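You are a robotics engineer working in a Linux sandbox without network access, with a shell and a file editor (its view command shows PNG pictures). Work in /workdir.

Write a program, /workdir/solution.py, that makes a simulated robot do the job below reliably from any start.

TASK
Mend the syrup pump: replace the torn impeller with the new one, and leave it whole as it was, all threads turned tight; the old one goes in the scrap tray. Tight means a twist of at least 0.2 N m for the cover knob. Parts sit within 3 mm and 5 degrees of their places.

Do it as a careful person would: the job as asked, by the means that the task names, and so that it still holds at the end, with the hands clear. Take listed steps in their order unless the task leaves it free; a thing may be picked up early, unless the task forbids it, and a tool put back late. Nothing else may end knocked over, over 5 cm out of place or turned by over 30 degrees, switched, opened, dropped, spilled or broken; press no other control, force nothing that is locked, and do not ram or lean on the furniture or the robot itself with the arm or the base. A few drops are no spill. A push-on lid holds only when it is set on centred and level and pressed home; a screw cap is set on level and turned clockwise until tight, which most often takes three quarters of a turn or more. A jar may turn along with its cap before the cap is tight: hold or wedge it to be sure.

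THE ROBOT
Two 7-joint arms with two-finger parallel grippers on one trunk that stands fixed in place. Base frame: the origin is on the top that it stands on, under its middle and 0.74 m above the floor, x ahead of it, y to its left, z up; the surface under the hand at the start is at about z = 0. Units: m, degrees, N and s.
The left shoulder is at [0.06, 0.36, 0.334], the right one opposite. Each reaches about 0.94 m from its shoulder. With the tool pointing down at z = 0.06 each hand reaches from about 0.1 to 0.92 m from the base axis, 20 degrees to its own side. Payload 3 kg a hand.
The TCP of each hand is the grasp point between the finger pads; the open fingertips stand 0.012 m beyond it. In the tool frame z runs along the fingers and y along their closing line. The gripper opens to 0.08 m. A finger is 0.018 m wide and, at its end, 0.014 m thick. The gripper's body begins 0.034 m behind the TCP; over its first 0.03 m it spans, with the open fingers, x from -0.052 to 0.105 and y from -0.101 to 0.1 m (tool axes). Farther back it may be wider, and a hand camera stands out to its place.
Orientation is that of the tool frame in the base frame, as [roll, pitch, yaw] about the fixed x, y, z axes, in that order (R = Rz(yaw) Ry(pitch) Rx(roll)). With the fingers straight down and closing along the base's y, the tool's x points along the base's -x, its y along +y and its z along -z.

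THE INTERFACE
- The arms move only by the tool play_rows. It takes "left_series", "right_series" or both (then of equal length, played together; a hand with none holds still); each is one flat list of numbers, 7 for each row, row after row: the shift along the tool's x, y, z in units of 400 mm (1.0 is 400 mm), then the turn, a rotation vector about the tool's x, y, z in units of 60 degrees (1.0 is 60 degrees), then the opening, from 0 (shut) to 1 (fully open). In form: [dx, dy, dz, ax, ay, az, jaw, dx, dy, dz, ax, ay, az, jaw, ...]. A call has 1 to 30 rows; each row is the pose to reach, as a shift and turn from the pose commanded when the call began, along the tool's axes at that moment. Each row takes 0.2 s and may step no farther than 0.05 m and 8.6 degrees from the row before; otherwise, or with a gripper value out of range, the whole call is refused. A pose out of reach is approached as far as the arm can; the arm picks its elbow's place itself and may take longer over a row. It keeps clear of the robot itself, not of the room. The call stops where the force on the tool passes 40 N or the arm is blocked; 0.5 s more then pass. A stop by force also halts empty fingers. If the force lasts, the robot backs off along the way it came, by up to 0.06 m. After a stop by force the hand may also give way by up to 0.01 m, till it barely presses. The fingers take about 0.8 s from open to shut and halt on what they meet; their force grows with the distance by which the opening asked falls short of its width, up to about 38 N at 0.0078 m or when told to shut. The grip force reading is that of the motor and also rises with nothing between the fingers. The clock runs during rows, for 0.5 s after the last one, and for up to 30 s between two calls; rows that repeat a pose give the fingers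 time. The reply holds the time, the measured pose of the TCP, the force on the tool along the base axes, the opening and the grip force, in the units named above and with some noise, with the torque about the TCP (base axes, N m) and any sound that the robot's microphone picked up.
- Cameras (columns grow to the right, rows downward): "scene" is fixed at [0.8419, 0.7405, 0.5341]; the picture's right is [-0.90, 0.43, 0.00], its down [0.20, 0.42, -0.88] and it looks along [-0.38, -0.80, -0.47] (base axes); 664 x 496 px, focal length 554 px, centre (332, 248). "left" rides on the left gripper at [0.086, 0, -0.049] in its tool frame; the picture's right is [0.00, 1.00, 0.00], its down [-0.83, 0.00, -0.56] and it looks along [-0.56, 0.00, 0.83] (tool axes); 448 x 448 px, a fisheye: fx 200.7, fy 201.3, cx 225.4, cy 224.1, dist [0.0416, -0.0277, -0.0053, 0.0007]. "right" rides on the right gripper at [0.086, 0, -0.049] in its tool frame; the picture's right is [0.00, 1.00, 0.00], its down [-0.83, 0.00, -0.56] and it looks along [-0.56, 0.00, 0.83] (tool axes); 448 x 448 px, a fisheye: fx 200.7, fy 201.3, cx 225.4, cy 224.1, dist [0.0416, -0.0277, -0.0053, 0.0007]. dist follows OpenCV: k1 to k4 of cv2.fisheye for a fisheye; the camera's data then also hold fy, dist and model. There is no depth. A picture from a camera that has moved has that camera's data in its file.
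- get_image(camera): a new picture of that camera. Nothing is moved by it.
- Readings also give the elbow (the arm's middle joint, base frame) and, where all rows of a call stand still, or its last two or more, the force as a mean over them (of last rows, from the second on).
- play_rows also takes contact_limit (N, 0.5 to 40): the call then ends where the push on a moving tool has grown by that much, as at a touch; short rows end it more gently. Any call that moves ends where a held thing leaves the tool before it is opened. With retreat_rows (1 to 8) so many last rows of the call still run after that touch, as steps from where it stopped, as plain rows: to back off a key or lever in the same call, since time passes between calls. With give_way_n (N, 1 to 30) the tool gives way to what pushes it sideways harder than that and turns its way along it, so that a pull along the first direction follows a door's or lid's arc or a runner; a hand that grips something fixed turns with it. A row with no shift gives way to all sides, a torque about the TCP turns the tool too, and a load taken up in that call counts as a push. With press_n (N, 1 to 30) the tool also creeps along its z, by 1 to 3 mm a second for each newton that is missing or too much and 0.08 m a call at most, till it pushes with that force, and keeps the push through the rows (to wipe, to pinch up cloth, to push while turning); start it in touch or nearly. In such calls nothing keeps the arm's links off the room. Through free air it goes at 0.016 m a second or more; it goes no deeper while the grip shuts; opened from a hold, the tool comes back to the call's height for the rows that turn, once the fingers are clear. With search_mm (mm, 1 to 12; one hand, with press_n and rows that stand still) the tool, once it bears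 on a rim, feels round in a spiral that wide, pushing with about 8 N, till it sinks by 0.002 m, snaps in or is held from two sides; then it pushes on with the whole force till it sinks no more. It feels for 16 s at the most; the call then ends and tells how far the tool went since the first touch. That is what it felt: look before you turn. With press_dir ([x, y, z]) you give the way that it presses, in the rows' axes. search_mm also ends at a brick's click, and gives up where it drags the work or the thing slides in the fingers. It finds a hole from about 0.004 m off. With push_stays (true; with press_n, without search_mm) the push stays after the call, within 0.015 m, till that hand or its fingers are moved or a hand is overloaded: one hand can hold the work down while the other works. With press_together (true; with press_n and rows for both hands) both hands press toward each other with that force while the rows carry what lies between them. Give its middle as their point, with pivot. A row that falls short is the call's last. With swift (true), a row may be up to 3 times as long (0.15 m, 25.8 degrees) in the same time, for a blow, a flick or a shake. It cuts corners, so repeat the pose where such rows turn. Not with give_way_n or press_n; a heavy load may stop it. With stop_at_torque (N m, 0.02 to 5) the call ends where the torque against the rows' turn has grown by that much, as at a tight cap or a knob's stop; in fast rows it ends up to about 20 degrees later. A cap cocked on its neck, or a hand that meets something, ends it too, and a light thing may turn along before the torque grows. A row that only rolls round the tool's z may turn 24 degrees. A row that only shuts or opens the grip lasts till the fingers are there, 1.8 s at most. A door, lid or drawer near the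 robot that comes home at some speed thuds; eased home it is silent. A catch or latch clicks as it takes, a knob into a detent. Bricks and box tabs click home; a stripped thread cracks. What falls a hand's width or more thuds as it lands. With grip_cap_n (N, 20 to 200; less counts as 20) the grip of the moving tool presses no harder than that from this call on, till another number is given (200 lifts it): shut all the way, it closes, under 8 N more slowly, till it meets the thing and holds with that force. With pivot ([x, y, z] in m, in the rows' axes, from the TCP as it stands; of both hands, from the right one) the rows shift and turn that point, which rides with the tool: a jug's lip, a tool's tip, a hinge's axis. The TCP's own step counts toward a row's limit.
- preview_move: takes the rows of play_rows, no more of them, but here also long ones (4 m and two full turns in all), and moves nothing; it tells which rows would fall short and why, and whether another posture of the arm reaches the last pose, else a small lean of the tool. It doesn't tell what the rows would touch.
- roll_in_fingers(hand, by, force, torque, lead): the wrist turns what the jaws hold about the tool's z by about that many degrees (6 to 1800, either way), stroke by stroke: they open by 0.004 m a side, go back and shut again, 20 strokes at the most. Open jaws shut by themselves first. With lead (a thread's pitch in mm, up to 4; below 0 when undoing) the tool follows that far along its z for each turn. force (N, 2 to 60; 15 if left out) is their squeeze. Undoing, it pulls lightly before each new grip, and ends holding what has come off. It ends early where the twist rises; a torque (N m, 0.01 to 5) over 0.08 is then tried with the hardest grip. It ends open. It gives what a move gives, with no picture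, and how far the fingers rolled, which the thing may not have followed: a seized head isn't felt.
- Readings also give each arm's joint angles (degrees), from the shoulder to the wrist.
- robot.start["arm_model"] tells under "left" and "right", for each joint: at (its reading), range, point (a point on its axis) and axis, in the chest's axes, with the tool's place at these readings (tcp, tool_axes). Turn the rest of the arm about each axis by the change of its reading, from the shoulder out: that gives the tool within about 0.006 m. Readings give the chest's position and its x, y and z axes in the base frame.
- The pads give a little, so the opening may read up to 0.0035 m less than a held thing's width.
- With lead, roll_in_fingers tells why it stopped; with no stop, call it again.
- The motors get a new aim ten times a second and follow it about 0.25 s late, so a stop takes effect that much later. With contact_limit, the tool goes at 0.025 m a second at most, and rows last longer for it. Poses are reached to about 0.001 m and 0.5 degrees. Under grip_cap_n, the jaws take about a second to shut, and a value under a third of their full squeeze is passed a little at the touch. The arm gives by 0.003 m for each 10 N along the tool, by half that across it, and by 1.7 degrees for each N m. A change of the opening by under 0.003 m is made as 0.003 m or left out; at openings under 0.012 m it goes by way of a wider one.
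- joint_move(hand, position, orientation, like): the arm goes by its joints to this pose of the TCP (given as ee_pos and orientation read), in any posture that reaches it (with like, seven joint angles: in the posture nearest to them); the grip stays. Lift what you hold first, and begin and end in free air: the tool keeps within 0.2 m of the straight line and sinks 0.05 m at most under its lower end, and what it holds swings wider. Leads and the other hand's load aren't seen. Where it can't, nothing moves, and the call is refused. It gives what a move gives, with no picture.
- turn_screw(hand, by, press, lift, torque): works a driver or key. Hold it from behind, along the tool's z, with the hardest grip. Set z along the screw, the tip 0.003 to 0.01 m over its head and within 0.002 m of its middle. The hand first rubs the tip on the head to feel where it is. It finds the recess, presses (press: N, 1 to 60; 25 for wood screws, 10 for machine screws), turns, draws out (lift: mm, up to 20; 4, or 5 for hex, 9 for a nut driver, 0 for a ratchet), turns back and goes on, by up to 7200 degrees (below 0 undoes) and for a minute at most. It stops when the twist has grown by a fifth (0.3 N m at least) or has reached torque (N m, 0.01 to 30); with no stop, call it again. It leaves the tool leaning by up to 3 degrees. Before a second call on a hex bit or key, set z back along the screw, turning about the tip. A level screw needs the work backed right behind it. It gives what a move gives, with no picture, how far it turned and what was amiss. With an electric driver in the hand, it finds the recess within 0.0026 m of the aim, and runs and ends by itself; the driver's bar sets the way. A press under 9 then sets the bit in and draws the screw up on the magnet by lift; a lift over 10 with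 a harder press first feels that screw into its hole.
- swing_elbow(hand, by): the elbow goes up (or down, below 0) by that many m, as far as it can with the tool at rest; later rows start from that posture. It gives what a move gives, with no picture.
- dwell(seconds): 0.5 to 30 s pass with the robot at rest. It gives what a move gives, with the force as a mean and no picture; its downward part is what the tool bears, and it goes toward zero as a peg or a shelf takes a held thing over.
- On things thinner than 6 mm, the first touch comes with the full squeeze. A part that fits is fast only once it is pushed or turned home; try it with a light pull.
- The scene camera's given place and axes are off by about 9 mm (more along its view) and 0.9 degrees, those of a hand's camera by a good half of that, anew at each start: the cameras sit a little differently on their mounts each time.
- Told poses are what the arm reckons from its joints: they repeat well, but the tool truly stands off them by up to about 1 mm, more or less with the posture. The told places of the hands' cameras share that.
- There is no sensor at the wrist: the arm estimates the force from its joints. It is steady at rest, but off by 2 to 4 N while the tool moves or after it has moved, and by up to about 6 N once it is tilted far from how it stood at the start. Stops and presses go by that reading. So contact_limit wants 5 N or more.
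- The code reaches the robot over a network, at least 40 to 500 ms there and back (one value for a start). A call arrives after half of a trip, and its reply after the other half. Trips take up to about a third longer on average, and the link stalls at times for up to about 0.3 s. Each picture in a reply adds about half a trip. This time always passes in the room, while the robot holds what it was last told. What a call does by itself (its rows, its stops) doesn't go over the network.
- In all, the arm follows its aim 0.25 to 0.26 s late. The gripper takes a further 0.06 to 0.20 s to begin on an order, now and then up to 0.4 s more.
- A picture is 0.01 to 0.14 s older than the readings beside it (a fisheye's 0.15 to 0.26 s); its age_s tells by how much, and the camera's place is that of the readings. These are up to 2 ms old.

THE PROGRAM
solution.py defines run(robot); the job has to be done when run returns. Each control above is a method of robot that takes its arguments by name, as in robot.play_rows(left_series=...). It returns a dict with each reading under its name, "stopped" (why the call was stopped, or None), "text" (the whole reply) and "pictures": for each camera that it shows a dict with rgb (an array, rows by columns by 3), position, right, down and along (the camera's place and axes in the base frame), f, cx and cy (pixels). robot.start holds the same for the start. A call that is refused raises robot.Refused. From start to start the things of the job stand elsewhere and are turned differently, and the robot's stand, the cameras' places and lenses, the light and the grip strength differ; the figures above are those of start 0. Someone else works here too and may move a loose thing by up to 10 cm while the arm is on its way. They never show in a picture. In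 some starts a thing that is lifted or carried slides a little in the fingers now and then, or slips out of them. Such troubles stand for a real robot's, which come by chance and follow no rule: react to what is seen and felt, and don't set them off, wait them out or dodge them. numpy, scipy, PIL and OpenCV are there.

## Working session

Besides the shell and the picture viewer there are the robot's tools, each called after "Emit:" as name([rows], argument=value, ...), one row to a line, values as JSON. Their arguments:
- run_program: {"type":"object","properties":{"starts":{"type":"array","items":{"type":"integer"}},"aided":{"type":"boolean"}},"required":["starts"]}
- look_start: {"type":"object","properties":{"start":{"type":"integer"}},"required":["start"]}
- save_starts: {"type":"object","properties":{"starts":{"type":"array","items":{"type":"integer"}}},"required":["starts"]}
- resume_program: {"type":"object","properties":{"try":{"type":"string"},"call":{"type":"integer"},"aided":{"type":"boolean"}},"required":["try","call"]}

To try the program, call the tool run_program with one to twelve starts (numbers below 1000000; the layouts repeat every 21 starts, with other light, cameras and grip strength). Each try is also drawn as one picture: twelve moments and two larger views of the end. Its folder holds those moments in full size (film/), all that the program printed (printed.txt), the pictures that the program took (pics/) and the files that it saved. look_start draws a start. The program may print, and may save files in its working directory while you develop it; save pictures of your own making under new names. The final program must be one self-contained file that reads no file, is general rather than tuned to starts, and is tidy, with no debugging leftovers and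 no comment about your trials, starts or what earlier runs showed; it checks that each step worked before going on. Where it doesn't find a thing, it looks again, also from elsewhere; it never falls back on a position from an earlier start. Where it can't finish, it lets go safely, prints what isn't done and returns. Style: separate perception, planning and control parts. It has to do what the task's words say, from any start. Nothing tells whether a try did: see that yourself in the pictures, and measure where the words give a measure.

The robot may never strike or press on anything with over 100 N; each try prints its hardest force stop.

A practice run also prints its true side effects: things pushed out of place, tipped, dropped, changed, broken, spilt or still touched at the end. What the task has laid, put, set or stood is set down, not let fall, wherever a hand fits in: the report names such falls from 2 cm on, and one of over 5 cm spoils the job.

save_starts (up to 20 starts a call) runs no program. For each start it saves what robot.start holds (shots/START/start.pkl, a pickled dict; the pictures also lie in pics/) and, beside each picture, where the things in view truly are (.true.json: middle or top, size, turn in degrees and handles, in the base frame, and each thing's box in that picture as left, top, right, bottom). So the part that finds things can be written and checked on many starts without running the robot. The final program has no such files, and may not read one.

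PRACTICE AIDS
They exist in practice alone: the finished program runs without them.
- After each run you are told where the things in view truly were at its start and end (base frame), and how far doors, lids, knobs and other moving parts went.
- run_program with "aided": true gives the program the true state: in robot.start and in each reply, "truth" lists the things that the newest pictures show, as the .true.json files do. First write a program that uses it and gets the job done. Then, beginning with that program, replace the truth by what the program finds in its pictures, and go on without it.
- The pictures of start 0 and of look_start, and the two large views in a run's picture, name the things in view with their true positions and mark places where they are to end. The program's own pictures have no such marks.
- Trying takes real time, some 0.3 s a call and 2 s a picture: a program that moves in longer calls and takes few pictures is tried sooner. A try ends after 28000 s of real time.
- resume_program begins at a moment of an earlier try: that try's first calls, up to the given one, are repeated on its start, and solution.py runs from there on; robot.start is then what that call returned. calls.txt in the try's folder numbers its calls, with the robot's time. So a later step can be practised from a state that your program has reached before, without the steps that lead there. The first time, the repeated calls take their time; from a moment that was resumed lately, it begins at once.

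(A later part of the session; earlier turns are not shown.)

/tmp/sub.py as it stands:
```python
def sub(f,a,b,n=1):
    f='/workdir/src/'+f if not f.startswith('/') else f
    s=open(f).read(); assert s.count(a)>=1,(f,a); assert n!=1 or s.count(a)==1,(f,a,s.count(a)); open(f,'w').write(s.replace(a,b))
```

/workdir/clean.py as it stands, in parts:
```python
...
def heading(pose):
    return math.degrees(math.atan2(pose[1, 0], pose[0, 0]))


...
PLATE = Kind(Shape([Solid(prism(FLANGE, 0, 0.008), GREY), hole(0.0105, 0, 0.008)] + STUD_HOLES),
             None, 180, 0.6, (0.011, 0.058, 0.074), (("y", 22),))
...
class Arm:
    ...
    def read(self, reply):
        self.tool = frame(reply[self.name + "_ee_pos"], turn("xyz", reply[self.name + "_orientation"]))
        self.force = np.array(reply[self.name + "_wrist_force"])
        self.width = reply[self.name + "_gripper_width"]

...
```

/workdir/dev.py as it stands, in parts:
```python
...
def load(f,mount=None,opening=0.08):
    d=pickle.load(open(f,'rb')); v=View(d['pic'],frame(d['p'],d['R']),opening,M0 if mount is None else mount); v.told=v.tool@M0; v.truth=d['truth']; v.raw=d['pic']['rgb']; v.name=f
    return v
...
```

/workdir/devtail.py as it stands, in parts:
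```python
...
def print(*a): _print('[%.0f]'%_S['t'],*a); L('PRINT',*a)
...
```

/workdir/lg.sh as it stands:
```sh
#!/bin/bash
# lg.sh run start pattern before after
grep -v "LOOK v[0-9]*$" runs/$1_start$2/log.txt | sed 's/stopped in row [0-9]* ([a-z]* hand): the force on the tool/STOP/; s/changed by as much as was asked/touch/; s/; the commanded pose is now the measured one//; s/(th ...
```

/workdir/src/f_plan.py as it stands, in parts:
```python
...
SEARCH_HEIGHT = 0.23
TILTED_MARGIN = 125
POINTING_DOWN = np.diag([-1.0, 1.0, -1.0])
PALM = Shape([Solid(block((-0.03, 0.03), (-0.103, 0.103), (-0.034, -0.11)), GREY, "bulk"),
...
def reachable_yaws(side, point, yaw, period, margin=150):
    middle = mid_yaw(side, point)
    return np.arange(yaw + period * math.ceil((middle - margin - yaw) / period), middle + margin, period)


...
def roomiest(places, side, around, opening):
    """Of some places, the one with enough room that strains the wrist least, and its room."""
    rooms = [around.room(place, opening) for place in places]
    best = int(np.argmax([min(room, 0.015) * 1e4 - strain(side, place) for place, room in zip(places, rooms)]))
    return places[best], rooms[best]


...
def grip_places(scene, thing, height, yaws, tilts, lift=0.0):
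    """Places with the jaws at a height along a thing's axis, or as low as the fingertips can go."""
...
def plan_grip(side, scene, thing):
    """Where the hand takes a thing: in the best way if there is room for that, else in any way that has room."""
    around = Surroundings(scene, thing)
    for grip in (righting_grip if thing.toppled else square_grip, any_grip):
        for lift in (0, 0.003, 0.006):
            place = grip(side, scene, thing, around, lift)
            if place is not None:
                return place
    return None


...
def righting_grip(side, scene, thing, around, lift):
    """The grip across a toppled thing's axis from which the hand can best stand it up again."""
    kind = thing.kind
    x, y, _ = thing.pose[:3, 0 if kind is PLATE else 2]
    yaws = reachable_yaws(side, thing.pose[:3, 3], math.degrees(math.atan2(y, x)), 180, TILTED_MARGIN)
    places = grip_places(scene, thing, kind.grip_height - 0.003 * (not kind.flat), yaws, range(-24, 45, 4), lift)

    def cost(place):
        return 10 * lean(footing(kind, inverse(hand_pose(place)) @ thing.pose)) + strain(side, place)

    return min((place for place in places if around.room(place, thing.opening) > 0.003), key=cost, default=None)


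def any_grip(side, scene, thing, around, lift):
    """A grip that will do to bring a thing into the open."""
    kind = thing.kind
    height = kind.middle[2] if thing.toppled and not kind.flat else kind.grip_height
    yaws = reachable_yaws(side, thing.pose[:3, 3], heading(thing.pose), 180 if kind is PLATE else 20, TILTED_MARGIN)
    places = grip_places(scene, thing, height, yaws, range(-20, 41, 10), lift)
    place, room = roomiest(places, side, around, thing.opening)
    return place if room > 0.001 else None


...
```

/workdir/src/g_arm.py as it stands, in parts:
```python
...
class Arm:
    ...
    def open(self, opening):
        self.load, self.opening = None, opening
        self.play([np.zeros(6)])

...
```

View /workdir/start0/pics/000_scene.png

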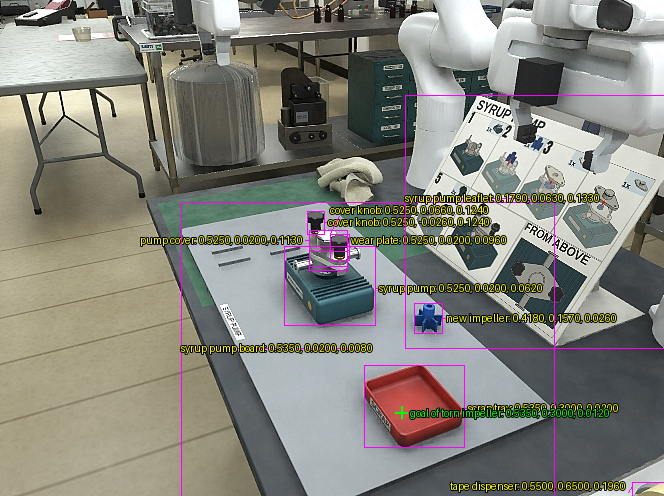

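```bash
cd /workdir && python3 - <<'P'
import json,glob
for s in range(0,21):
    try: d=json.load(open(glob.glob(f'shots/{s}/pics/*scene*.true.json')[0]))
    except Exception as e: print(s,e); continue
    L=d if isinstance(d,list) else d.get('things',d)
    o={t['name']:t for t in L}
    lf=[t for t in L if 'leaf' in t['name']]
    print(s,[ (t.get('centre'),t.get('size'),t.get('yaw'),t.get('tilt')) for t in lf],o.get('syrup pump',{}).get('centre'),o.get('new impeller',{}).get('centre'))
P
```

```text
0 [([0.179, 0.063, 0.133], [0.42, 0.193, 0.265], 90.0, 0)] [0.525, 0.02, 0.062] [0.418, 0.157, 0.026]
1 [([0.199, 0.067, 0.133], [0.42, 0.193, 0.265], 101.0, 0)] [0.525, 0.02, 0.062] [0.398, 0.136, 0.026]
2 [] [0.525, 0.02, 0.062] [0.409, 0.25, 0.026]
3 [] [0.525, 0.02, 0.062] [0.431, -0.006, 0.026]
4 [([0.203, 0.07, 0.133], [0.42, 0.193, 0.265], 91.0, 0)] [0.525, 0.02, 0.062] [0.397, 0.07, 0.026]
5 [([0.205, 0.003, 0.133], [0.42, 0.193, 0.265], 84.0, 0)] [0.525, 0.02, 0.062] [0.561, 0.172, 0.026]
6 [] [0.525, 0.02, 0.062] [0.426, 0.162, 0.026]
7 [] None [0.371, -0.074, 0.026]
8 [] [0.475, -0.03, 0.062] [0.403, 0.097, 0.026]
9 [] [0.525, 0.02, 0.062] [0.423, 0.132, 0.026]
10 [([0.2, 0.066, 0.133], [0.42, 0.193, 0.265], 92.0, 0)] [0.525, 0.02, 0.062] [0.424, -0.019, 0.026]
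11 [] [0.475, -0.03, 0.062] [0.385, -0.026, 0.026]
12 [([0.235, -0.055, 0.133], [0.42, 0.193, 0.265], 93.0, 0)] [0.525, -0.03, 0.062] [0.617, 0.013, 0.026]
13 [] [0.525, 0.02, 0.062] [0.391, 0.191, 0.026]
14 [([0.218, 0.065, 0.133], [0.42, 0.193, 0.265], 83.0, 0)] [0.525, 0.02, 0.062] [0.476, 0.18, 0.026]
15 [] [0.525, 0.02, 0.062] [0.401, 0.206, 0.026]
16 [([0.223, 0.033, 0.133], [0.42, 0.193, 0.265], 88.0, 0)] [0.525, -0.03, 0.062] [0.571, 0.119, 0.026]
17 [] [0.525, 0.02, 0.062] [0.622, 0.014, 0.026]
18 [] [0.525, -0.03, 0.062] [0.384, 0.044, 0.026]
19 [] [0.475, -0.03, 0.062] [0.517, 0.085, 0.026]
20 [([0.229, -0.007, 0.133], [0.42, 0.193, 0.265], 97.0, 0)] [0.525, 0.02, 0.062] [0.524, 0.198, 0.026]
```

```bash
cd /workdir && python3 - <<'P'
exec(open('/tmp/sub.py').read())
sub('f_plan.py','''    height = kind.middle[2] if thing.toppled and not kind.flat else kind.grip_height
    yaws = reachable_yaws(side, thing.pose[:3, 3], heading(thing.pose), 180 if kind is PLATE else 20, TILTED_MARGIN)
    places = grip_places(scene, thing, height, yaws, range(-20, 41, 10), lift)
    place, room = roomiest(places, side, around, thing.opening)
    return place if room > 0.001 else None
''','''    heights = (0.026, 0.012) if thing.toppled and not kind.flat else (kind.grip_height,)
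    yaws = reachable_yaws(side, thing.pose[:3, 3], heading(thing.pose), 180 if kind is PLATE else 15, 140)
    places = [p for height in heights for p in grip_places(scene, thing, height, yaws, range(-20, 41, 10), lift)]
    place, room = roomiest(places, side, around, thing.opening)
    return place if room > 0 else None
''')
sub('f_plan.py','for lift in (0, 0.003, 0.006):','for lift in (0, 0.0035, 0.007):')
sub('f_plan.py','''TILTED_MARGIN = 125
''','')
sub('f_plan.py','180, TILTED_MARGIN)','180, 125)')
P
sed -i "s/^C=.*/C=[('016_start18',16,'left knob'),('016_start7',16,'left knob')]/" /tmp/f2.py; python3 /tmp/f2.py; ./build.sh devtail.py devdrop.py; awk 'length>120' clean.py
```

```text
('016_start18', 16, 'left knob') 0.74 lean 78/78 fit False err [-0.3  0.2 -0.7] 16s grip [430.  18.  21. -41.   0.] 3.0s footing 28 rest [ 538. -349.   35.   96.   50.] 0.1s
('016_start7', 16, 'left knob') 0.75 lean 77/77 fit False err [0.5 0.  0.2] 16s grip [402. -78.  22.  15. -10.] 2.9s footing 59 rest [ 486. -325.   23.  -77.   39.] 0.1s
```

Emit:
run_program(starts=[7,11,18,4,10,19,2,13,16,5,14,1], aided=true)

```text
start 7: the program ran to its end; ended at 1105 s after 479 calls; force stops 0; side effects: none; picture: runs/018_start7/film.png
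truly, at the start (base frame, m): new impeller middle [0.371, -0.074, 0.026], turned 159.0 degrees; wear plate middle [0.475, -0.03, 0.096], turned 90.0 degrees; pump cover middle [0.475, -0.03, 0.113], turned 90.0 degrees; cover knob middle [0.475, -0.076, 0.124], turned 90.0 degrees; cover knob middle [0.475, 0.016, 0.124], turned 90.0 degrees; scrap tray top [0.485, 0.25, 0.012], turned 90.0 degrees; scrap tray middle [0.485, 0.25, 0.02], turned 90.0 degrees; tape dispenser middle [0.5, 0.6, 0.196], turned -90.0 degrees; stapler arm middle [0.29, 0.609, 0.201], turned to -0.0 degrees (shut 0.0, open 9.0); stapler middle [0.29, 0.61, 0.176], turned -100.0 degrees
truly, at the end (base frame, m): new impeller middle [0.475, -0.03, 0.09], turned -91.0 degrees; wear plate middle [0.475, -0.03, 0.096], turned 90.0 degrees; pump cover middle [0.475, -0.031, 0.113], turned 90.0 degrees; cover knob middle [0.475, -0.076, 0.124], turned 164.0 degrees; cover knob middle [0.475, 0.016, 0.124], turned -72.0 degrees; torn impeller middle [0.485, 0.251, 0.03], turned 90.0 degrees; scrap tray top [0.485, 0.25, 0.012], turned 90.0 degrees; tape dispenser middle [0.5, 0.6, 0.196], turned -90.0 degrees; stapler arm middle [0.29, 0.609, 0.201], turned to -0.0 degrees (shut 0.0, open 9.0); stapler middle [0.29, 0.61, 0.176], turned -100.0 degrees; scrap tray middle [0.485, 0.25, 0.02], turned 90.0 degrees; cheesecloth middle [0.22, -0.459, 0.028], its own corners [[0.236, -0.44, 0.009], [0.277, -0.351, 0.005], [0.244, -0.523, 0.03], [0.18, -0.607, 0.001]], 21% lying open
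truly, parts that move: stapler arm turns from 0 (shut) to 9 (open) degrees: -0 at the start, -0 to -0 on the way, -0 at the end
DEVDROP right knob
[142] Setback: the right knob slipped out of the fingers.
DEVDROP right knob
[204] Setback: the right knob slipped out of the fingers.
DEVDROP cover
[465] Setback: the cover slipped out of the fingers.
DEVDROP wear plate
[524] Setback: the wear plate slipped out of the fingers.
DEVDROP new impeller
[668] Setback: the new impeller slipped out of the fingers.
[1105] The pump is mended.

start 11: the program ran to its end; ended at 973 s after 432 calls; force stops 0; side effects: none; picture: runs/018_start11/film.png
truly, at the start (base frame, m): new impeller middle [0.385, -0.026, 0.026], turned -88.0 degrees; wear plate middle [0.475, -0.03, 0.096], turned 90.0 degrees; pump cover middle [0.475, -0.03, 0.113], turned 90.0 degrees; cover knob middle [0.475, -0.076, 0.124], turned 90.0 degrees; cover knob middle [0.475, 0.016, 0.124], turned 90.0 degrees; scrap tray top [0.485, 0.25, 0.012], turned 90.0 degrees; scrap tray middle [0.485, 0.25, 0.02], turned 90.0 degrees; syrup pump middle [0.475, -0.03, 0.062], turned 90.0 degrees; tape dispenser middle [0.5, 0.6, 0.196], turned -90.0 degrees; syrup pump board middle [0.485, -0.03, 0.008], turned 90.0 degrees
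truly, at the end (base frame, m): new impeller middle [0.475, -0.03, 0.09], turned -28.0 degrees; wear plate middle [0.475, -0.031, 0.096], turned 90.0 degrees; pump cover middle [0.476, -0.031, 0.113], turned 90.0 degrees; cover knob middle [0.475, -0.076, 0.124], turned 46.0 degrees; cover knob middle [0.475, 0.016, 0.124], turned -62.0 degrees; torn impeller middle [0.485, 0.25, 0.03], turned 89.0 degrees; scrap tray top [0.485, 0.25, 0.012], turned 90.0 degrees; tape dispenser middle [0.5, 0.6, 0.196], turned -90.0 degrees; scrap tray middle [0.485, 0.25, 0.02], turned 90.0 degrees; cheesecloth middle [0.22, -0.459, 0.028], its own corners [[0.236, -0.44, 0.009], [0.277, -0.351, 0.005], [0.244, -0.523, 0.03], [0.18, -0.607, 0.001]], 21% lying open
truly, parts that move: stapler arm turns from 0 (shut) to 9 (open) degrees: -0 at the start, -0 to -0 on the way, -0 at the end
DEVDROP cover
[280] Setback: the cover slipped out of the fingers.
DEVDROP cover
[527] Setback: the cover slipped out of the fingers.
[973] The pump is mended.

start 18: the program ran to its end; ended at 1502 s after 479 calls; force stops 0; side effects: none; picture: runs/018_start18/film.png
truly, at the start (base frame, m): new impeller middle [0.384, 0.044, 0.026], turned 156.0 degrees; wear plate middle [0.525, -0.03, 0.096], turned 90.0 degrees; pump cover middle [0.525, -0.03, 0.113], turned 90.0 degrees; cover knob middle [0.525, -0.076, 0.124], turned 90.0 degrees; cover knob middle [0.525, 0.016, 0.124], turned 90.0 degrees; scrap tray top [0.535, 0.25, 0.012], turned 90.0 degrees; syrup pump middle [0.525, -0.03, 0.062], turned 90.0 degrees; tape dispenser middle [0.55, 0.6, 0.196], turned -90.0 degrees; syrup pump board middle [0.535, -0.03, 0.008], turned 90.0 degrees; scrap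 tray middle [0.535, 0.25, 0.02], turned 90.0 degrees; stapler arm middle [0.34, 0.609, 0.201], turned to -0.0 degrees (shut 0.0, open 9.0); stapler middle [0.34, 0.61, 0.176], turned -100.0 degrees
truly, at the end (base frame, m): new impeller middle [0.525, -0.03, 0.09], turned -89.0 degrees; wear plate middle [0.526, -0.029, 0.096], turned 90.0 degrees; pump cover middle [0.622, -0.086, 0.021], turned -48.0 degrees; cover knob middle [0.511, -0.32, 0.02], turned 118.0 degrees; cover knob middle [0.662, -0.314, 0.024], turned -9.0 degrees; torn impeller middle [0.535, 0.251, 0.03], turned 90.0 degrees; scrap tray top [0.535, 0.25, 0.012], turned 90.0 degrees; tape dispenser middle [0.55, 0.6, 0.196], turned -90.0 degrees; stapler arm middle [0.34, 0.609, 0.201], turned to -0.0 degrees (shut 0.0, open 9.0); stapler middle [0.34, 0.61, 0.176], turned -100.0 degrees; cheesecloth middle [0.27, -0.459, 0.028], its own corners [[0.286, -0.44, 0.009], [0.327, -0.351, 0.005], [0.294, -0.523, 0.03], [0.23, -0.607, 0.001]], 21% lying open; scrap tray middle [0.535, 0.25, 0.02], turned 90.0 degrees
truly, parts that move: stapler arm turns from 0 (shut) to 9 (open) degrees: -0 at the start, -0 to -0 on the way, -0 at the end
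DEVDROP right knob
[139] Setback: the right knob slipped out of the fingers.
DEVDROP right knob
[201] Setback: the right knob slipped out of the fingers.
DEVDROP left knob
[378] Setback: the left knob slipped out of the fingers.
DEVDROP wear plate
[509] Setback: the wear plate slipped out of the fingers.
DEVDROP new impeller
[642] Setback: the new impeller slipped out of the fingers.
[712] Setback: the wear plate slipped out of the fingers.
DEVDROP cover
[795] Setback: the cover slipped out of the fingers.
[938] Setback: the fingers did not get hold of the cover.
[1039] Setback: the fingers did not get hold of the cover.
[1138] Setback: the fingers did not get hold of the cover.
[1238] Setback: the fingers did not get hold of the cover.
[1338] Setback: the fingers did not get hold of the cover.
[1394] Setback: the fingers did not get hold of the cover.
[1493] Setback: the fingers did not get hold of the cover.
[1496] Stopped: the cover could not be handled.
[1502] Not done: putting back the cover, putting back the left knob, putting back the right knob.

start 4: the program ran to its end; ended at 620 s after 166 calls; force stops 0; side effects: none; picture: runs/018_start4/film.png
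truly, at the start (base frame, m): new impeller middle [0.397, 0.07, 0.026], turned -118.0 degrees; wear plate middle [0.525, 0.02, 0.096], turned 90.0 degrees; pump cover middle [0.525, 0.02, 0.113], turned 90.0 degrees; cover knob middle [0.525, -0.026, 0.124], turned 90.0 degrees; cover knob middle [0.525, 0.066, 0.124], turned 90.0 degrees; scrap tray top [0.535, 0.3, 0.012], turned 90.0 degrees; scrap tray middle [0.535, 0.3, 0.02], turned 90.0 degrees; syrup pump middle [0.525, 0.02, 0.062], turned 90.0 degrees; syrup pump board middle [0.535, 0.02, 0.008], turned 90.0 degrees; syrup pump leaflet middle [0.203, 0.07, 0.133], turned 91.0 degrees; tape dispenser middle [0.55, 0.65, 0.196], turned -90.0 degrees; stapler middle [0.34, 0.66, 0.176], turned -100.0 degrees
truly, at the end (base frame, m): new impeller middle [0.397, 0.07, 0.026], turned -118.0 degrees; wear plate middle [0.525, 0.02, 0.096], turned 90.0 degrees; pump cover middle [0.525, 0.02, 0.113], turned 90.0 degrees; cover knob middle [0.312, -0.258, 0.012], turned 97.0 degrees; cover knob middle [0.525, 0.066, 0.124], turned 90.0 degrees; scrap tray top [0.535, 0.3, 0.012], turned 90.0 degrees; tape dispenser middle [0.55, 0.65, 0.196], turned -90.0 degrees; stapler middle [0.34, 0.66, 0.176], turned -100.0 degrees; scrap tray middle [0.535, 0.3, 0.02], turned 90.0 degrees; cheesecloth middle [0.27, -0.409, 0.028], its own corners [[0.286, -0.39, 0.009], [0.327, -0.301, 0.005], [0.294, -0.473, 0.03], [0.23, -0.557, 0.001]], 21% lying open
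truly, parts that move: stapler arm turns from 0 (shut) to 9 (open) degrees: -0 at the start, -0 to -0 on the way, -0 at the end
DEVDROP right knob
[161] Setback: the right knob slipped out of the fingers.
DEVDROP right knob
[287] Setback: the right knob slipped out of the fingers.
[602] Stopped: the right knob was not found.
[620] Not done: taking off the right knob, taking off the left knob, taking off the cover, taking off the wear plate, scrapping the torn impeller, fitting the new impeller, putting back the wear plate, putting back the cover, putting back the left knob, putting back the right knob.

start 10: the program ran to its end; ended at 1037 s after 474 calls; force stops 1, the hardest at 40 N; side effects: none; picture: runs/018_start10/film.png
truly, at the start (base frame, m): new impeller middle [0.424, -0.019, 0.026], turned 164.0 degrees; wear plate middle [0.525, 0.02, 0.096], turned 90.0 degrees; pump cover middle [0.525, 0.02, 0.113], turned 90.0 degrees; cover knob middle [0.525, -0.026, 0.124], turned 90.0 degrees; cover knob middle [0.525, 0.066, 0.124], turned 90.0 degrees; scrap tray top [0.535, 0.3, 0.012], turned 90.0 degrees; scrap tray middle [0.535, 0.3, 0.02], turned 90.0 degrees; syrup pump middle [0.525, 0.02, 0.062], turned 90.0 degrees; stapler middle [0.34, 0.66, 0.176], turned -100.0 degrees; stapler arm middle [0.34, 0.659, 0.201], turned to -0.0 degrees (shut 0.0, open 9.0); syrup pump board middle [0.535, 0.02, 0.008], turned 90.0 degrees; tape dispenser middle [0.55, 0.65, 0.196], turned -90.0 degrees; syrup pump leaflet middle [0.2, 0.066, 0.133], turned 92.0 degrees
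truly, at the end (base frame, m): new impeller middle [0.526, 0.021, 0.09], turned 149.0 degrees; wear plate middle [0.526, 0.022, 0.096], turned 89.0 degrees; pump cover middle [0.526, 0.021, 0.113], turned 89.0 degrees; cover knob middle [0.524, -0.025, 0.124], turned -16.0 degrees; cover knob middle [0.527, 0.067, 0.124], turned -69.0 degrees; torn impeller middle [0.535, 0.302, 0.03], turned 150.0 degrees; scrap tray top [0.536, 0.3, 0.012], turned 90.0 degrees; scrap tray middle [0.536, 0.3, 0.02], turned 90.0 degrees; cheesecloth middle [0.27, -0.409, 0.028], its own corners [[0.286, -0.39, 0.009], [0.327, -0.301, 0.005], [0.294, -0.473, 0.03], [0.23, -0.557, 0.001]], 21% lying open
truly, parts that move: stapler arm turns from 0 (shut) to 9 (open) degrees: -0 at the start, -0 to -0 on the way, -0 at the end
DEVDROP left knob
[270] Setback: the left knob slipped out of the fingers.
DEVDROP torn impeller
[408] Setback: the torn impeller slipped out of the fingers.
DEVDROP wear plate
[564] Setback: the wear plate slipped out of the fingers.
[638] Setback: the wear plate does not lie flat.
[663] Setback: the wear plate does not lie flat.
[688] Setback: the wear plate does not lie flat.
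[1037] The pump is mended.

start 19: the program ran to its end; ended at 997 s after 318 calls; force stops 0; side effects: none; picture: runs/018_start19/film.png
truly, at the start (base frame, m): new impeller middle [0.517, 0.085, 0.026], turned -33.0 degrees; wear plate middle [0.475, -0.03, 0.096], turned 90.0 degrees; pump cover middle [0.475, -0.03, 0.113], turned 90.0 degrees; cover knob middle [0.475, -0.076, 0.124], turned 90.0 degrees; cover knob middle [0.475, 0.016, 0.124], turned 90.0 degrees; scrap tray top [0.485, 0.25, 0.012], turned 90.0 degrees; syrup pump middle [0.475, -0.03, 0.062], turned 90.0 degrees; tape dispenser middle [0.5, 0.6, 0.196], turned -90.0 degrees; syrup pump board middle [0.485, -0.03, 0.008], turned 90.0 degrees; scrap tray middle [0.485, 0.25, 0.02], turned 90.0 degrees; stapler arm middle [0.29, 0.609, 0.201], turned to -0.0 degrees (shut 0.0, open 9.0); stapler middle [0.29, 0.61, 0.176], turned -100.0 degrees
truly, at the end (base frame, m): new impeller middle [0.517, 0.085, 0.026], turned -33.0 degrees; wear plate middle [0.495, -0.132, 0.042], turned 67.0 degrees; pump cover middle [0.585, -0.23, 0.028], turned 90.0 degrees; cover knob middle [0.405, -0.19, 0.024], turned -91.0 degrees; cover knob middle [0.473, -0.326, 0.024], turned -83.0 degrees; torn impeller middle [0.475, -0.03, 0.09], turned 90.0 degrees; scrap tray top [0.485, 0.25, 0.012], turned 90.0 degrees; tape dispenser middle [0.5, 0.6, 0.196], turned -90.0 degrees; stapler arm middle [0.29, 0.609, 0.201], turned to -0.0 degrees (shut 0.0, open 9.0); stapler middle [0.29, 0.61, 0.176], turned -100.0 degrees; scrap tray middle [0.485, 0.25, 0.02], turned 90.0 degrees; cheesecloth middle [0.22, -0.459, 0.028], its own corners [[0.236, -0.44, 0.009], [0.277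, -0.351, 0.005], [0.244, -0.523, 0.03], [0.18, -0.607, 0.001]], 21% lying open
truly, parts that move: stapler arm turns from 0 (shut) to 9 (open) degrees: -0 at the start, -0 to -0 on the way, -0 at the end
DEVDROP right knob
[154] Setback: the right knob slipped out of the fingers.
DEVDROP left knob
[320] Setback: the left knob slipped out of the fingers.
DEVDROP left knob
[471] Setback: the left knob slipped out of the fingers.
DEVDROP cover
[551] Setback: the cover slipped out of the fingers.
DEVDROP wear plate
[640] Setback: the wear plate slipped out of the fingers.
[657] Setback: there is no room for the hand at the wear plate.
[707] Setback: there is no room for the hand at the wear plate.
[757] Setback: there is no room for the hand at the wear plate.
[807] Setback: there is no room for the hand at the wear plate.
[856] Setback: there is no room for the hand at the wear plate.
[906] Setback: there is no room for the hand at the wear plate.
[956] Setback: there is no room for the hand at the wear plate.
[989] Stopped: the wear plate could not be handled.
[997] Not done: taking off the wear plate, scrapping the torn impeller, fitting the new impeller, putting back the wear plate, putting back the cover, putting back the left knob, putting back the right knob.

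start 2: the program ran to its end; ended at 1045 s after 476 calls; force stops 0; side effects: none; picture: runs/018_start2/film.png
truly, at the start (base frame, m): new impeller middle [0.409, 0.25, 0.026], turned 173.0 degrees; wear plate middle [0.525, 0.02, 0.096], turned 90.0 degrees; pump cover middle [0.525, 0.02, 0.113], turned 90.0 degrees; cover knob middle [0.525, -0.026, 0.124], turned 90.0 degrees; cover knob middle [0.525, 0.066, 0.124], turned 90.0 degrees; scrap tray top [0.535, 0.3, 0.012], turned 90.0 degrees; tape dispenser middle [0.55, 0.65, 0.196], turned -90.0 degrees; stapler arm middle [0.34, 0.659, 0.201], turned to -0.0 degrees (shut 0.0, open 9.0); stapler middle [0.34, 0.66, 0.176], turned -100.0 degrees; scrap tray middle [0.535, 0.3, 0.02], turned 90.0 degrees; syrup pump middle [0.525, 0.02, 0.062], turned 90.0 degrees; syrup pump board middle [0.535, 0.02, 0.008], turned 90.0 degrees
truly, at the end (base frame, m): new impeller middle [0.521, 0.022, 0.09], turned -92.0 degrees; wear plate middle [0.521, 0.022, 0.096], turned 89.0 degrees; pump cover middle [0.521, 0.022, 0.113], turned 89.0 degrees; cover knob middle [0.521, -0.024, 0.124], turned -134.0 degrees; cover knob middle [0.522, 0.068, 0.124], turned 112.0 degrees; torn impeller middle [0.536, 0.301, 0.03], turned 90.0 degrees; scrap tray top [0.535, 0.3, 0.012], turned 90.0 degrees; tape dispenser middle [0.55, 0.65, 0.196], turned -90.0 degrees; stapler arm middle [0.34, 0.659, 0.201], turned to -0.0 degrees (shut 0.0, open 9.0); stapler middle [0.34, 0.66, 0.176], turned -100.0 degrees; scrap tray middle [0.535, 0.3, 0.02], turned 90.0 degrees; cheesecloth middle [0.27, -0.409, 0.028], its own corners [[0.286, -0.39, 0.009], [0.327, -0.301, 0.005], [0.294, -0.473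, 0.03], [0.23, -0.557, 0.001]], 21% lying open
truly, parts that move: stapler arm turns from 0 (shut) to 9 (open) degrees: -0 at the start, -0 to -0 on the way, -0 at the end
DEVDROP left knob
[248] Setback: the left knob slipped out of the fingers.
DEVDROP cover
[342] Setback: the cover slipped out of the fingers.
[491] Setback: the new impeller is not home.
DEVDROP wear plate
[546] Setback: the wear plate slipped out of the fingers.
DEVDROP right knob
[832] Setback: the right knob slipped out of the fingers.
[1044] The pump is mended.

start 13: the program ran to its end; ended at 1245 s after 473 calls; force stops 0; side effects: none; picture: runs/018_start13/film.png
truly, at the start (base frame, m): new impeller middle [0.391, 0.191, 0.026], turned -67.0 degrees; wear plate middle [0.525, 0.02, 0.096], turned 90.0 degrees; pump cover middle [0.525, 0.02, 0.113], turned 90.0 degrees; cover knob middle [0.525, -0.026, 0.124], turned 90.0 degrees; cover knob middle [0.525, 0.066, 0.124], turned 90.0 degrees; scrap tray top [0.535, 0.3, 0.012], turned 90.0 degrees; tape dispenser middle [0.55, 0.65, 0.196], turned -90.0 degrees; scrap tray middle [0.535, 0.3, 0.02], turned 90.0 degrees; stapler arm middle [0.34, 0.659, 0.201], turned to -0.0 degrees (shut 0.0, open 9.0); stapler middle [0.34, 0.66, 0.176], turned -100.0 degrees; syrup pump middle [0.525, 0.02, 0.062], turned 90.0 degrees; syrup pump board middle [0.535, 0.02, 0.008], turned 90.0 degrees
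truly, at the end (base frame, m): new impeller middle [0.523, 0.022, 0.09], turned -31.0 degrees; wear plate middle [0.524, 0.023, 0.096], turned 89.0 degrees; pump cover middle [0.524, 0.022, 0.113], turned 89.0 degrees; cover knob middle [0.523, -0.024, 0.124], turned -134.0 degrees; cover knob middle [0.524, 0.068, 0.124], turned -67.0 degrees; torn impeller middle [0.536, 0.301, 0.03], turned 89.0 degrees; scrap tray top [0.536, 0.3, 0.012], turned 90.0 degrees; tape dispenser middle [0.55, 0.65, 0.196], turned -90.0 degrees; stapler middle [0.34, 0.66, 0.176], turned -100.0 degrees; scrap tray middle [0.536, 0.3, 0.02], turned 90.0 degrees; cheesecloth middle [0.27, -0.409, 0.028], its own corners [[0.286, -0.39, 0.009], [0.327, -0.301, 0.005], [0.294, -0.473, 0.03], [0.23, -0.557, 0.001]], 21% lying open
truly, parts that move: stapler arm turns from 0 (shut) to 9 (open) degrees: -0 at the start, -0 to -0 on the way, -0 at the end
DEVDROP wear plate
[335] Setback: the wear plate slipped out of the fingers.
DEVDROP wear plate
[379] Setback: the wear plate slipped out of the fingers.
[565] Setback: the new impeller does not go onto the shaft.
DEVDROP right knob
[862] Setback: the right knob slipped out of the fingers.
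[1245] The pump is mended.

start 16: the program ran to its end; ended at 672 s after 212 calls; force stops 0; side effects: none; picture: runs/018_start16/film.png
truly, at the start (base frame, m): new impeller middle [0.571, 0.119, 0.026], turned -78.0 degrees; wear plate middle [0.525, -0.03, 0.096], turned 90.0 degrees; pump cover middle [0.525, -0.03, 0.113], turned 90.0 degrees; cover knob middle [0.525, -0.076, 0.124], turned 90.0 degrees; cover knob middle [0.525, 0.016, 0.124], turned 90.0 degrees; scrap tray top [0.535, 0.25, 0.012], turned 90.0 degrees; scrap tray middle [0.535, 0.25, 0.02], turned 90.0 degrees; syrup pump middle [0.525, -0.03, 0.062], turned 90.0 degrees; syrup pump board middle [0.535, -0.03, 0.008], turned 90.0 degrees; tape dispenser middle [0.55, 0.6, 0.196], turned -90.0 degrees; syrup pump leaflet middle [0.223, 0.033, 0.133], turned 88.0 degrees; stapler middle [0.34, 0.61, 0.176], turned -100.0 degrees; stapler arm middle [0.34, 0.608, 0.201], turned to -0.0 degrees (shut 0.0, open 9.0)
truly, at the end (base frame, m): new impeller middle [0.571, 0.119, 0.026], turned -78.0 degrees; wear plate middle [0.525, -0.03, 0.096], turned 90.0 degrees; pump cover middle [0.601, -0.103, 0.039], turned 75.0 degrees; cover knob middle [0.455, -0.171, 0.024], turned -150.0 degrees; cover knob middle [0.414, -0.211, 0.024], turned -90.0 degrees; torn impeller middle [0.525, -0.03, 0.09], turned 90.0 degrees; scrap tray top [0.535, 0.25, 0.012], turned 90.0 degrees; tape dispenser middle [0.55, 0.6, 0.196], turned -90.0 degrees; stapler arm middle [0.34, 0.608, 0.201], turned to -0.0 degrees (shut 0.0, open 9.0); stapler middle [0.34, 0.61, 0.176], turned -100.0 degrees; cheesecloth middle [0.27, -0.459, 0.028], its own corners [[0.286, -0.441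, 0.009], [0.327, -0.351, 0.005], [0.294, -0.524, 0.03], [0.23, -0.607, 0.001]], 21% lying open; scrap tray middle [0.535, 0.25, 0.02], turned 90.0 degrees
truly, parts that move: stapler arm turns from 0 (shut) to 9 (open) degrees: -0 at the start, -0 to -0 on the way, -0 at the end
DEVDROP cover
[296] Setback: the cover slipped out of the fingers.
[646] Stopped: the cover was not found.
[672] Not done: taking off the cover, taking off the wear plate, scrapping the torn impeller, fitting the new impeller, putting back the wear plate, putting back the cover, putting back the left knob, putting back the right knob.

start 5: the program ran to its end; ended at 876 s after 406 calls; force stops 0; side effects: none; picture: runs/018_start5/film.png
truly, at the start (base frame, m): new impeller middle [0.561, 0.172, 0.026], turned -45.0 degrees; wear plate middle [0.525, 0.02, 0.096], turned 90.0 degrees; pump cover middle [0.525, 0.02, 0.113], turned 90.0 degrees; cover knob middle [0.525, -0.026, 0.124], turned 90.0 degrees; cover knob middle [0.525, 0.066, 0.124], turned 90.0 degrees; scrap tray top [0.535, 0.3, 0.012], turned 90.0 degrees; syrup pump middle [0.525, 0.02, 0.062], turned 90.0 degrees; scrap tray middle [0.535, 0.3, 0.02], turned 90.0 degrees; syrup pump board middle [0.535, 0.02, 0.008], turned 90.0 degrees; tape dispenser middle [0.55, 0.65, 0.196], turned -90.0 degrees; syrup pump leaflet middle [0.205, 0.003, 0.133], turned 84.0 degrees; stapler middle [0.34, 0.66, 0.176], turned -100.0 degrees
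truly, at the end (base frame, m): new impeller middle [0.525, 0.02, 0.09], turned -34.0 degrees; wear plate middle [0.526, 0.02, 0.096], turned 90.0 degrees; pump cover middle [0.526, 0.02, 0.113], turned 89.0 degrees; cover knob middle [0.525, -0.026, 0.124], turned -3.0 degrees; cover knob middle [0.526, 0.066, 0.124], turned -124.0 degrees; torn impeller middle [0.536, 0.301, 0.03], turned 88.0 degrees; scrap tray top [0.536, 0.3, 0.012], turned 90.0 degrees; tape dispenser middle [0.55, 0.65, 0.196], turned -90.0 degrees; scrap tray middle [0.536, 0.3, 0.02], turned 90.0 degrees; cheesecloth middle [0.27, -0.409, 0.028], its own corners [[0.286, -0.391, 0.009], [0.327, -0.301, 0.005], [0.294, -0.474, 0.03], [0.23, -0.557, 0.001]], 21% lying open
truly, parts that move: stapler arm turns from 0 (shut) to 9 (open) degrees: -0 at the start, -0 to -0 on the way, -0 at the end
DEVDROP right knob
[139] Setback: the right knob slipped out of the fingers.
DEVDROP torn impeller
[409] Setback: the torn impeller slipped out of the fingers.
[574] Setback: the left knob slipped out of the fingers.
[876] The pump is mended.

start 14: the program ran to its end; ended at 925 s after 403 calls; force stops 0; side effects: none; picture: runs/018_start14/film.png
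truly, at the start (base frame, m): new impeller middle [0.476, 0.18, 0.026], turned 157.0 degrees; wear plate middle [0.525, 0.02, 0.096], turned 90.0 degrees; pump cover middle [0.525, 0.02, 0.113], turned 90.0 degrees; cover knob middle [0.525, -0.026, 0.124], turned 90.0 degrees; cover knob middle [0.525, 0.066, 0.124], turned 90.0 degrees; scrap tray top [0.535, 0.3, 0.012], turned 90.0 degrees; syrup pump middle [0.525, 0.02, 0.062], turned 90.0 degrees; syrup pump board middle [0.535, 0.02, 0.008], turned 90.0 degrees; scrap tray middle [0.535, 0.3, 0.02], turned 90.0 degrees; syrup pump leaflet middle [0.218, 0.065, 0.133], turned 83.0 degrees; tape dispenser middle [0.55, 0.65, 0.196], turned -90.0 degrees; stapler arm middle [0.34, 0.658, 0.201], turned to -0.0 degrees (shut 0.0, open 9.0)
truly, at the end (base frame, m): new impeller middle [0.526, 0.02, 0.09], turned 151.0 degrees; wear plate middle [0.526, 0.02, 0.096], turned 90.0 degrees; pump cover middle [0.526, 0.02, 0.113], turned -90.0 degrees; cover knob middle [0.525, -0.026, 0.124], turned 42.0 degrees; cover knob middle [0.526, 0.066, 0.124], turned -73.0 degrees; torn impeller middle [0.536, 0.301, 0.03], turned 90.0 degrees; scrap tray top [0.535, 0.3, 0.012], turned 90.0 degrees; tape dispenser middle [0.55, 0.65, 0.196], turned -90.0 degrees; scrap tray middle [0.535, 0.3, 0.02], turned 90.0 degrees; cheesecloth middle [0.27, -0.409, 0.028], its own corners [[0.286, -0.391, 0.009], [0.327, -0.301, 0.005], [0.294, -0.474, 0.03], [0.23, -0.557, 0.001]], 21% lying open
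truly, parts that move: stapler arm turns from 0 (shut) to 9 (open) degrees: -0 at the start, -0 to -0 on the way, -0 at the end
DEVDROP right knob
[147] Setback: the right knob slipped out of the fingers.
DEVDROP left knob
[329] Setback: the left knob slipped out of the fingers.
DEVDROP cover
[404] Setback: the cover slipped out of the fingers.
[925] The pump is mended.

start 1: the program ran to its end; ended at 1141 s after 380 calls; force stops 0; side effects: none; picture: runs/018_start1/film.png
truly, at the start (base frame, m): new impeller middle [0.398, 0.136, 0.026], turned 39.0 degrees; wear plate middle [0.525, 0.02, 0.096], turned 90.0 degrees; pump cover middle [0.525, 0.02, 0.113], turned 90.0 degrees; cover knob middle [0.525, -0.026, 0.124], turned 90.0 degrees; cover knob middle [0.525, 0.066, 0.124], turned 90.0 degrees; scrap tray top [0.535, 0.3, 0.012], turned 90.0 degrees; scrap tray middle [0.535, 0.3, 0.02], turned 90.0 degrees; stapler middle [0.34, 0.66, 0.176], turned -100.0 degrees; stapler arm middle [0.34, 0.659, 0.201], turned to -0.0 degrees (shut 0.0, open 9.0); tape dispenser middle [0.55, 0.65, 0.196], turned -90.0 degrees; syrup pump leaflet middle [0.199, 0.067, 0.133], turned 101.0 degrees; syrup pump middle [0.525, 0.02, 0.062], turned 90.0 degrees; syrup pump board middle [0.535, 0.02, 0.008], turned 90.0 degrees
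truly, at the end (base frame, m): new impeller middle [0.524, 0.02, 0.091], turned 149.0 degrees; wear plate middle [0.524, 0.02, 0.096], turned 90.0 degrees; pump cover middle [0.618, -0.08, 0.021], turned 119.0 degrees; cover knob middle [0.455, -0.14, 0.024], turned -151.0 degrees; cover knob middle [0.414, -0.1, 0.024], turned -90.0 degrees; torn impeller middle [0.526, 0.333, 0.032], turned 45.0 degrees; scrap tray top [0.535, 0.3, 0.012], turned 90.0 degrees; tape dispenser middle [0.55, 0.65, 0.196], turned -90.0 degrees; scrap tray middle [0.535, 0.3, 0.02], turned 90.0 degrees; cheesecloth middle [0.27, -0.409, 0.028], its own corners [[0.286, -0.39, 0.009], [0.327, -0.301, 0.005], [0.294, -0.473, 0.03], [0.23, -0.557, 0.001]], 21% lying open
truly, parts that move: stapler arm turns from 0 (shut) to 9 (open) degrees: -0 at the start, -0 to -0 on the way, -0 at the end
DEVDROP right knob
[141] Setback: the right knob slipped out of the fingers.
DEVDROP cover
[305] Setback: the cover slipped out of the fingers.
DEVDROP torn impeller
[435] Setback: the torn impeller slipped out of the fingers.
DEVDROP torn impeller
[503] Setback: the torn impeller slipped out of the fingers.
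DEVDROP cover
[778] Setback: the cover slipped out of the fingers.
[1117] Stopped: the cover was not found.
[1141] Not done: putting back the cover, putting back the left knob, putting back the right knob.
```

```bash
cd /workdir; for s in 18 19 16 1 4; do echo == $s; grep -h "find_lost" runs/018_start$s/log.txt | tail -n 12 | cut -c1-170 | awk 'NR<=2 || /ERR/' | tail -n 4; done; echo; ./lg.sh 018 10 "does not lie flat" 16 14
```

```text
== 18
     find_lost v077 cover e0.68 c1.00 s1.00 (621.9 -85.2 24.7 y132.1 l2.2) ERR [-0.3, 0.4, 16.7] yaw 0.1 truetilt 180 79.1s
     find_lost v084 cover e0.68 c1.00 s1.00 (622.1 -85.4 24.6 y132.2 l2.0) ERR [0.0, 0.2, 16.6] yaw 0.2 truetilt 180 83.6s
     find_lost v088 cover e0.69 c1.00 s0.99 (622.0 -85.3 24.4 y132.2 l1.5) ERR [-0.2, 0.4, 16.4] yaw 0.2 truetilt 180 86.8s
     find_lost v095 cover e0.66 c1.00 s1.00 (622.1 -85.1 24.3 y132.2 l1.4) ERR [-0.0, 0.6, 16.3] yaw 0.2 truetilt 180 84.4s
== 19
     find_lost v048 wear plate e0.70 c1.00 s0.98 (496.6 -127.9 34.9 y-113.4 l27.8) ERR [1.2, 2.3, -3.6] yaw -0.4 truetilt 34 83.9s
     find_lost v051 wear plate e0.71 c1.00 s0.98 (496.3 -127.9 35.4 y-113.1 l28.0) ERR [0.9, 2.3, -3.1] yaw -0.1 truetilt 34 82.8s
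     find_lost v054 wear plate e0.71 c1.00 s0.98 (496.3 -127.7 35.4 y-113.2 l28.1) ERR [0.9, 2.5, -3.1] yaw -0.2 truetilt 34 87.3s
     find_lost v057 wear plate e0.71 c1.00 s0.98 (496.3 -127.6 35.4 y-113.3 l28.1) ERR [0.9, 2.5, -3.1] yaw -0.3 truetilt 34 82.5s
== 16
     find_lost v010 cover NONE 79.2s
     find_lost v013 cover NONE 84.3s
== 1
     find_lost v034 torn impeller e0.56 c1.00 s1.00 (519.7 152.4 23.9 y13.6 l91.4) ERR [0.4, -1.1, 2.5] yaw -16.4 truetilt 90 46.2s
     find_lost v038 torn impeller e0.54 c1.00 s1.00 (519.8 151.7 25.3 y-41.4 l91.0) ERR [0.4, -2.1, 4.0] yaw -11.4 truetilt 90 42.2s
     find_lost v042 torn impeller e0.52 c1.00 s1.00 (519.8 151.7 25.3 y-52.9 l91.0) ERR [0.4, -2.0, 4.0] yaw -22.9 truetilt 90 45.8s
== 4
     find_lost v006 right knob NONE 44.9s
     find_lost v009 right knob e0.76 c1.00 s1.00 (459.8 -185.0 39.9 y43.2 l178.8) ERR [0.0, 0.8, -0.1] yaw 1.2 truetilt 180 43.1s

#278 617.3 r  (536.9 -177.3 65.8 y89.8 t0.0) F [0.9, -0.8, 0.1] w 0.0739 0.0  
#279 620.0 r {'cl': 14} (536.7 -176.3 26.0 y89.8 t0.0) F [-0.2, 0.2, 1.6] w 0.0739 0.0  
#280 621.9 r {'cap': 200} (536.6 -176.3 26.0 y89.8 t0.0) F [-0.1, 0.5, 1.9] w 0.0571 41.5  
#281 623.6 r  (536.5 -176.5 39.7 y89.8 t0.0) F [-0.5, 0.0, -0.5] w 0.0571 42.2  
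SLIDE_ON right wear plate
#282 628.4 r  (525.0 21.3 136.2 y89.8 t0.0) F [0.8, -0.2, 0.0] w 0.0571 42.3  
#283 LOOK v039 HELD wear plate ERR [-0.0, 1.0, -0.2] yaw -0.1 tt 0 tooltilt 0.0
find_near v039 pump e0.86 c1.00 s0.48 (524.5 21.6 7.6 y89.7 l0.0) ERR [0.5, 1.6, -0.4] yaw -0.3 tt 0 0.2s
find_in_hand v039 wear plate e0.84 c1.00 s0.99 (524.9 21.0 125.8 y89.8 l0.5) ERR [-0.1, 1.0, 0.8] yaw -0.2 tt 0 0.5s change [-0.   0.1 -1. ] lean 0.5
#284 630.5 r  (524.4 22.0 131.7 y89.8 t0.4) F [0.7, -0.7, 0.0] w 0.0571 42.1  
#285 634.0 r {'cl': 9} (525.4 22.4 104.6 y89.8 t0.3) F [0.6, -1.0, 1.5] w 0.0571 41.9 STOP touch; the commanded pose now lies on the row's line, as far along as the tool got 
#286 635.2 r  (525.4 22.4 104.5 y89.8 t0.4) F [1.0, -0.7, 0.6] w 0.0742 0.1  
#287 636.5 r  (525.5 22.6 144.8 y89.8 t0.4) F [0.3, 0.2, -0.5] w 0.0742 0.0  
#288 637.7 r  (525.5 21.5 145.4 y89.8 t-0.0) F [-0.1, 0.3, -0.5] w 0.0742 0.2  
find_near v040 pump e0.75 c1.00 s0.95 (524.6 21.1 7.6 y89.8 l0.0) ERR [0.6, 1.1, -0.4] yaw -0.2 tt 0 0.2s
find_on_seat v040 wear plate e0.86 c1.00 s0.90 (525.1 21.4 93.5 y90.1 l0.1) ERR [0.1, 0.4, 1.5] yaw 0.1 tt 0 0.1s
PRINT Setback: the wear plate does not lie flat.
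BACK_OFF right wear plate
#290 639.5 r  (525.1 21.7 145.0 y89.8 t-0.0) F [-0.1, 0.4, -0.5] w 0.0799 0.1  
#291 641.1 r  (525.3 22.3 175.3 y89.8 t-0.0) F [-0.3, -0.6, -0.4] w 0.0799 0.0  
FETCH right wear plate
#292 642.6 r  (524.6 21.2 144.2 y90.3 t-0.0) F [0.2, -0.1, 0.6] w 0.0739 0.0  
find_near v041 pump e0.77 c1.00 s0.95 (525.2 21.8 7.6 y89.9 l0.0) ERR [1.2, 1.8, -0.4] yaw -0.1 tt 0 0.2s
find_on_seat v041 wear plate e0.89 c1.00 s0.90 (525.4 21.9 93.0 y89.9 l0.0) ERR [0.4, 0.9, 1.0] yaw -0.1 tt 0 0.1s
#294 644.6 r  (525.0 22.0 144.0 y89.8 t-0.0) F [0.3, -0.2, 0.3] w 0.0739 0.1  
#295 647.3 r {'cl': 14} (525.2 21.8 103.6 y89.8 t-0.0) F [0.9, 0.3, 2.3] w 0.0739 0.1  
#296 649.0 r {'cap': 200} (524.7 21.7 103.3 y89.8 t0.1) F [0.3, 0.7, 2.2] w 0.0578 42.3  
#297 652.3 r  (524.8 21.7 148.7 y89.8 t0.1) F [0.4, -0.9, -0.6] w 0.0571 39.7  
SLIDE_ON right wear plate
#298 653.7 r  (525.4 21.3 134.8 y89.8 t0.1) F [0.7, -0.6, 0.3] w 0.0571 39.8  
#299 LOOK v042 HELD wear plate ERR [0.4, 0.4, 1.5] yaw -0.1 tt 1 tooltilt 0.1
```

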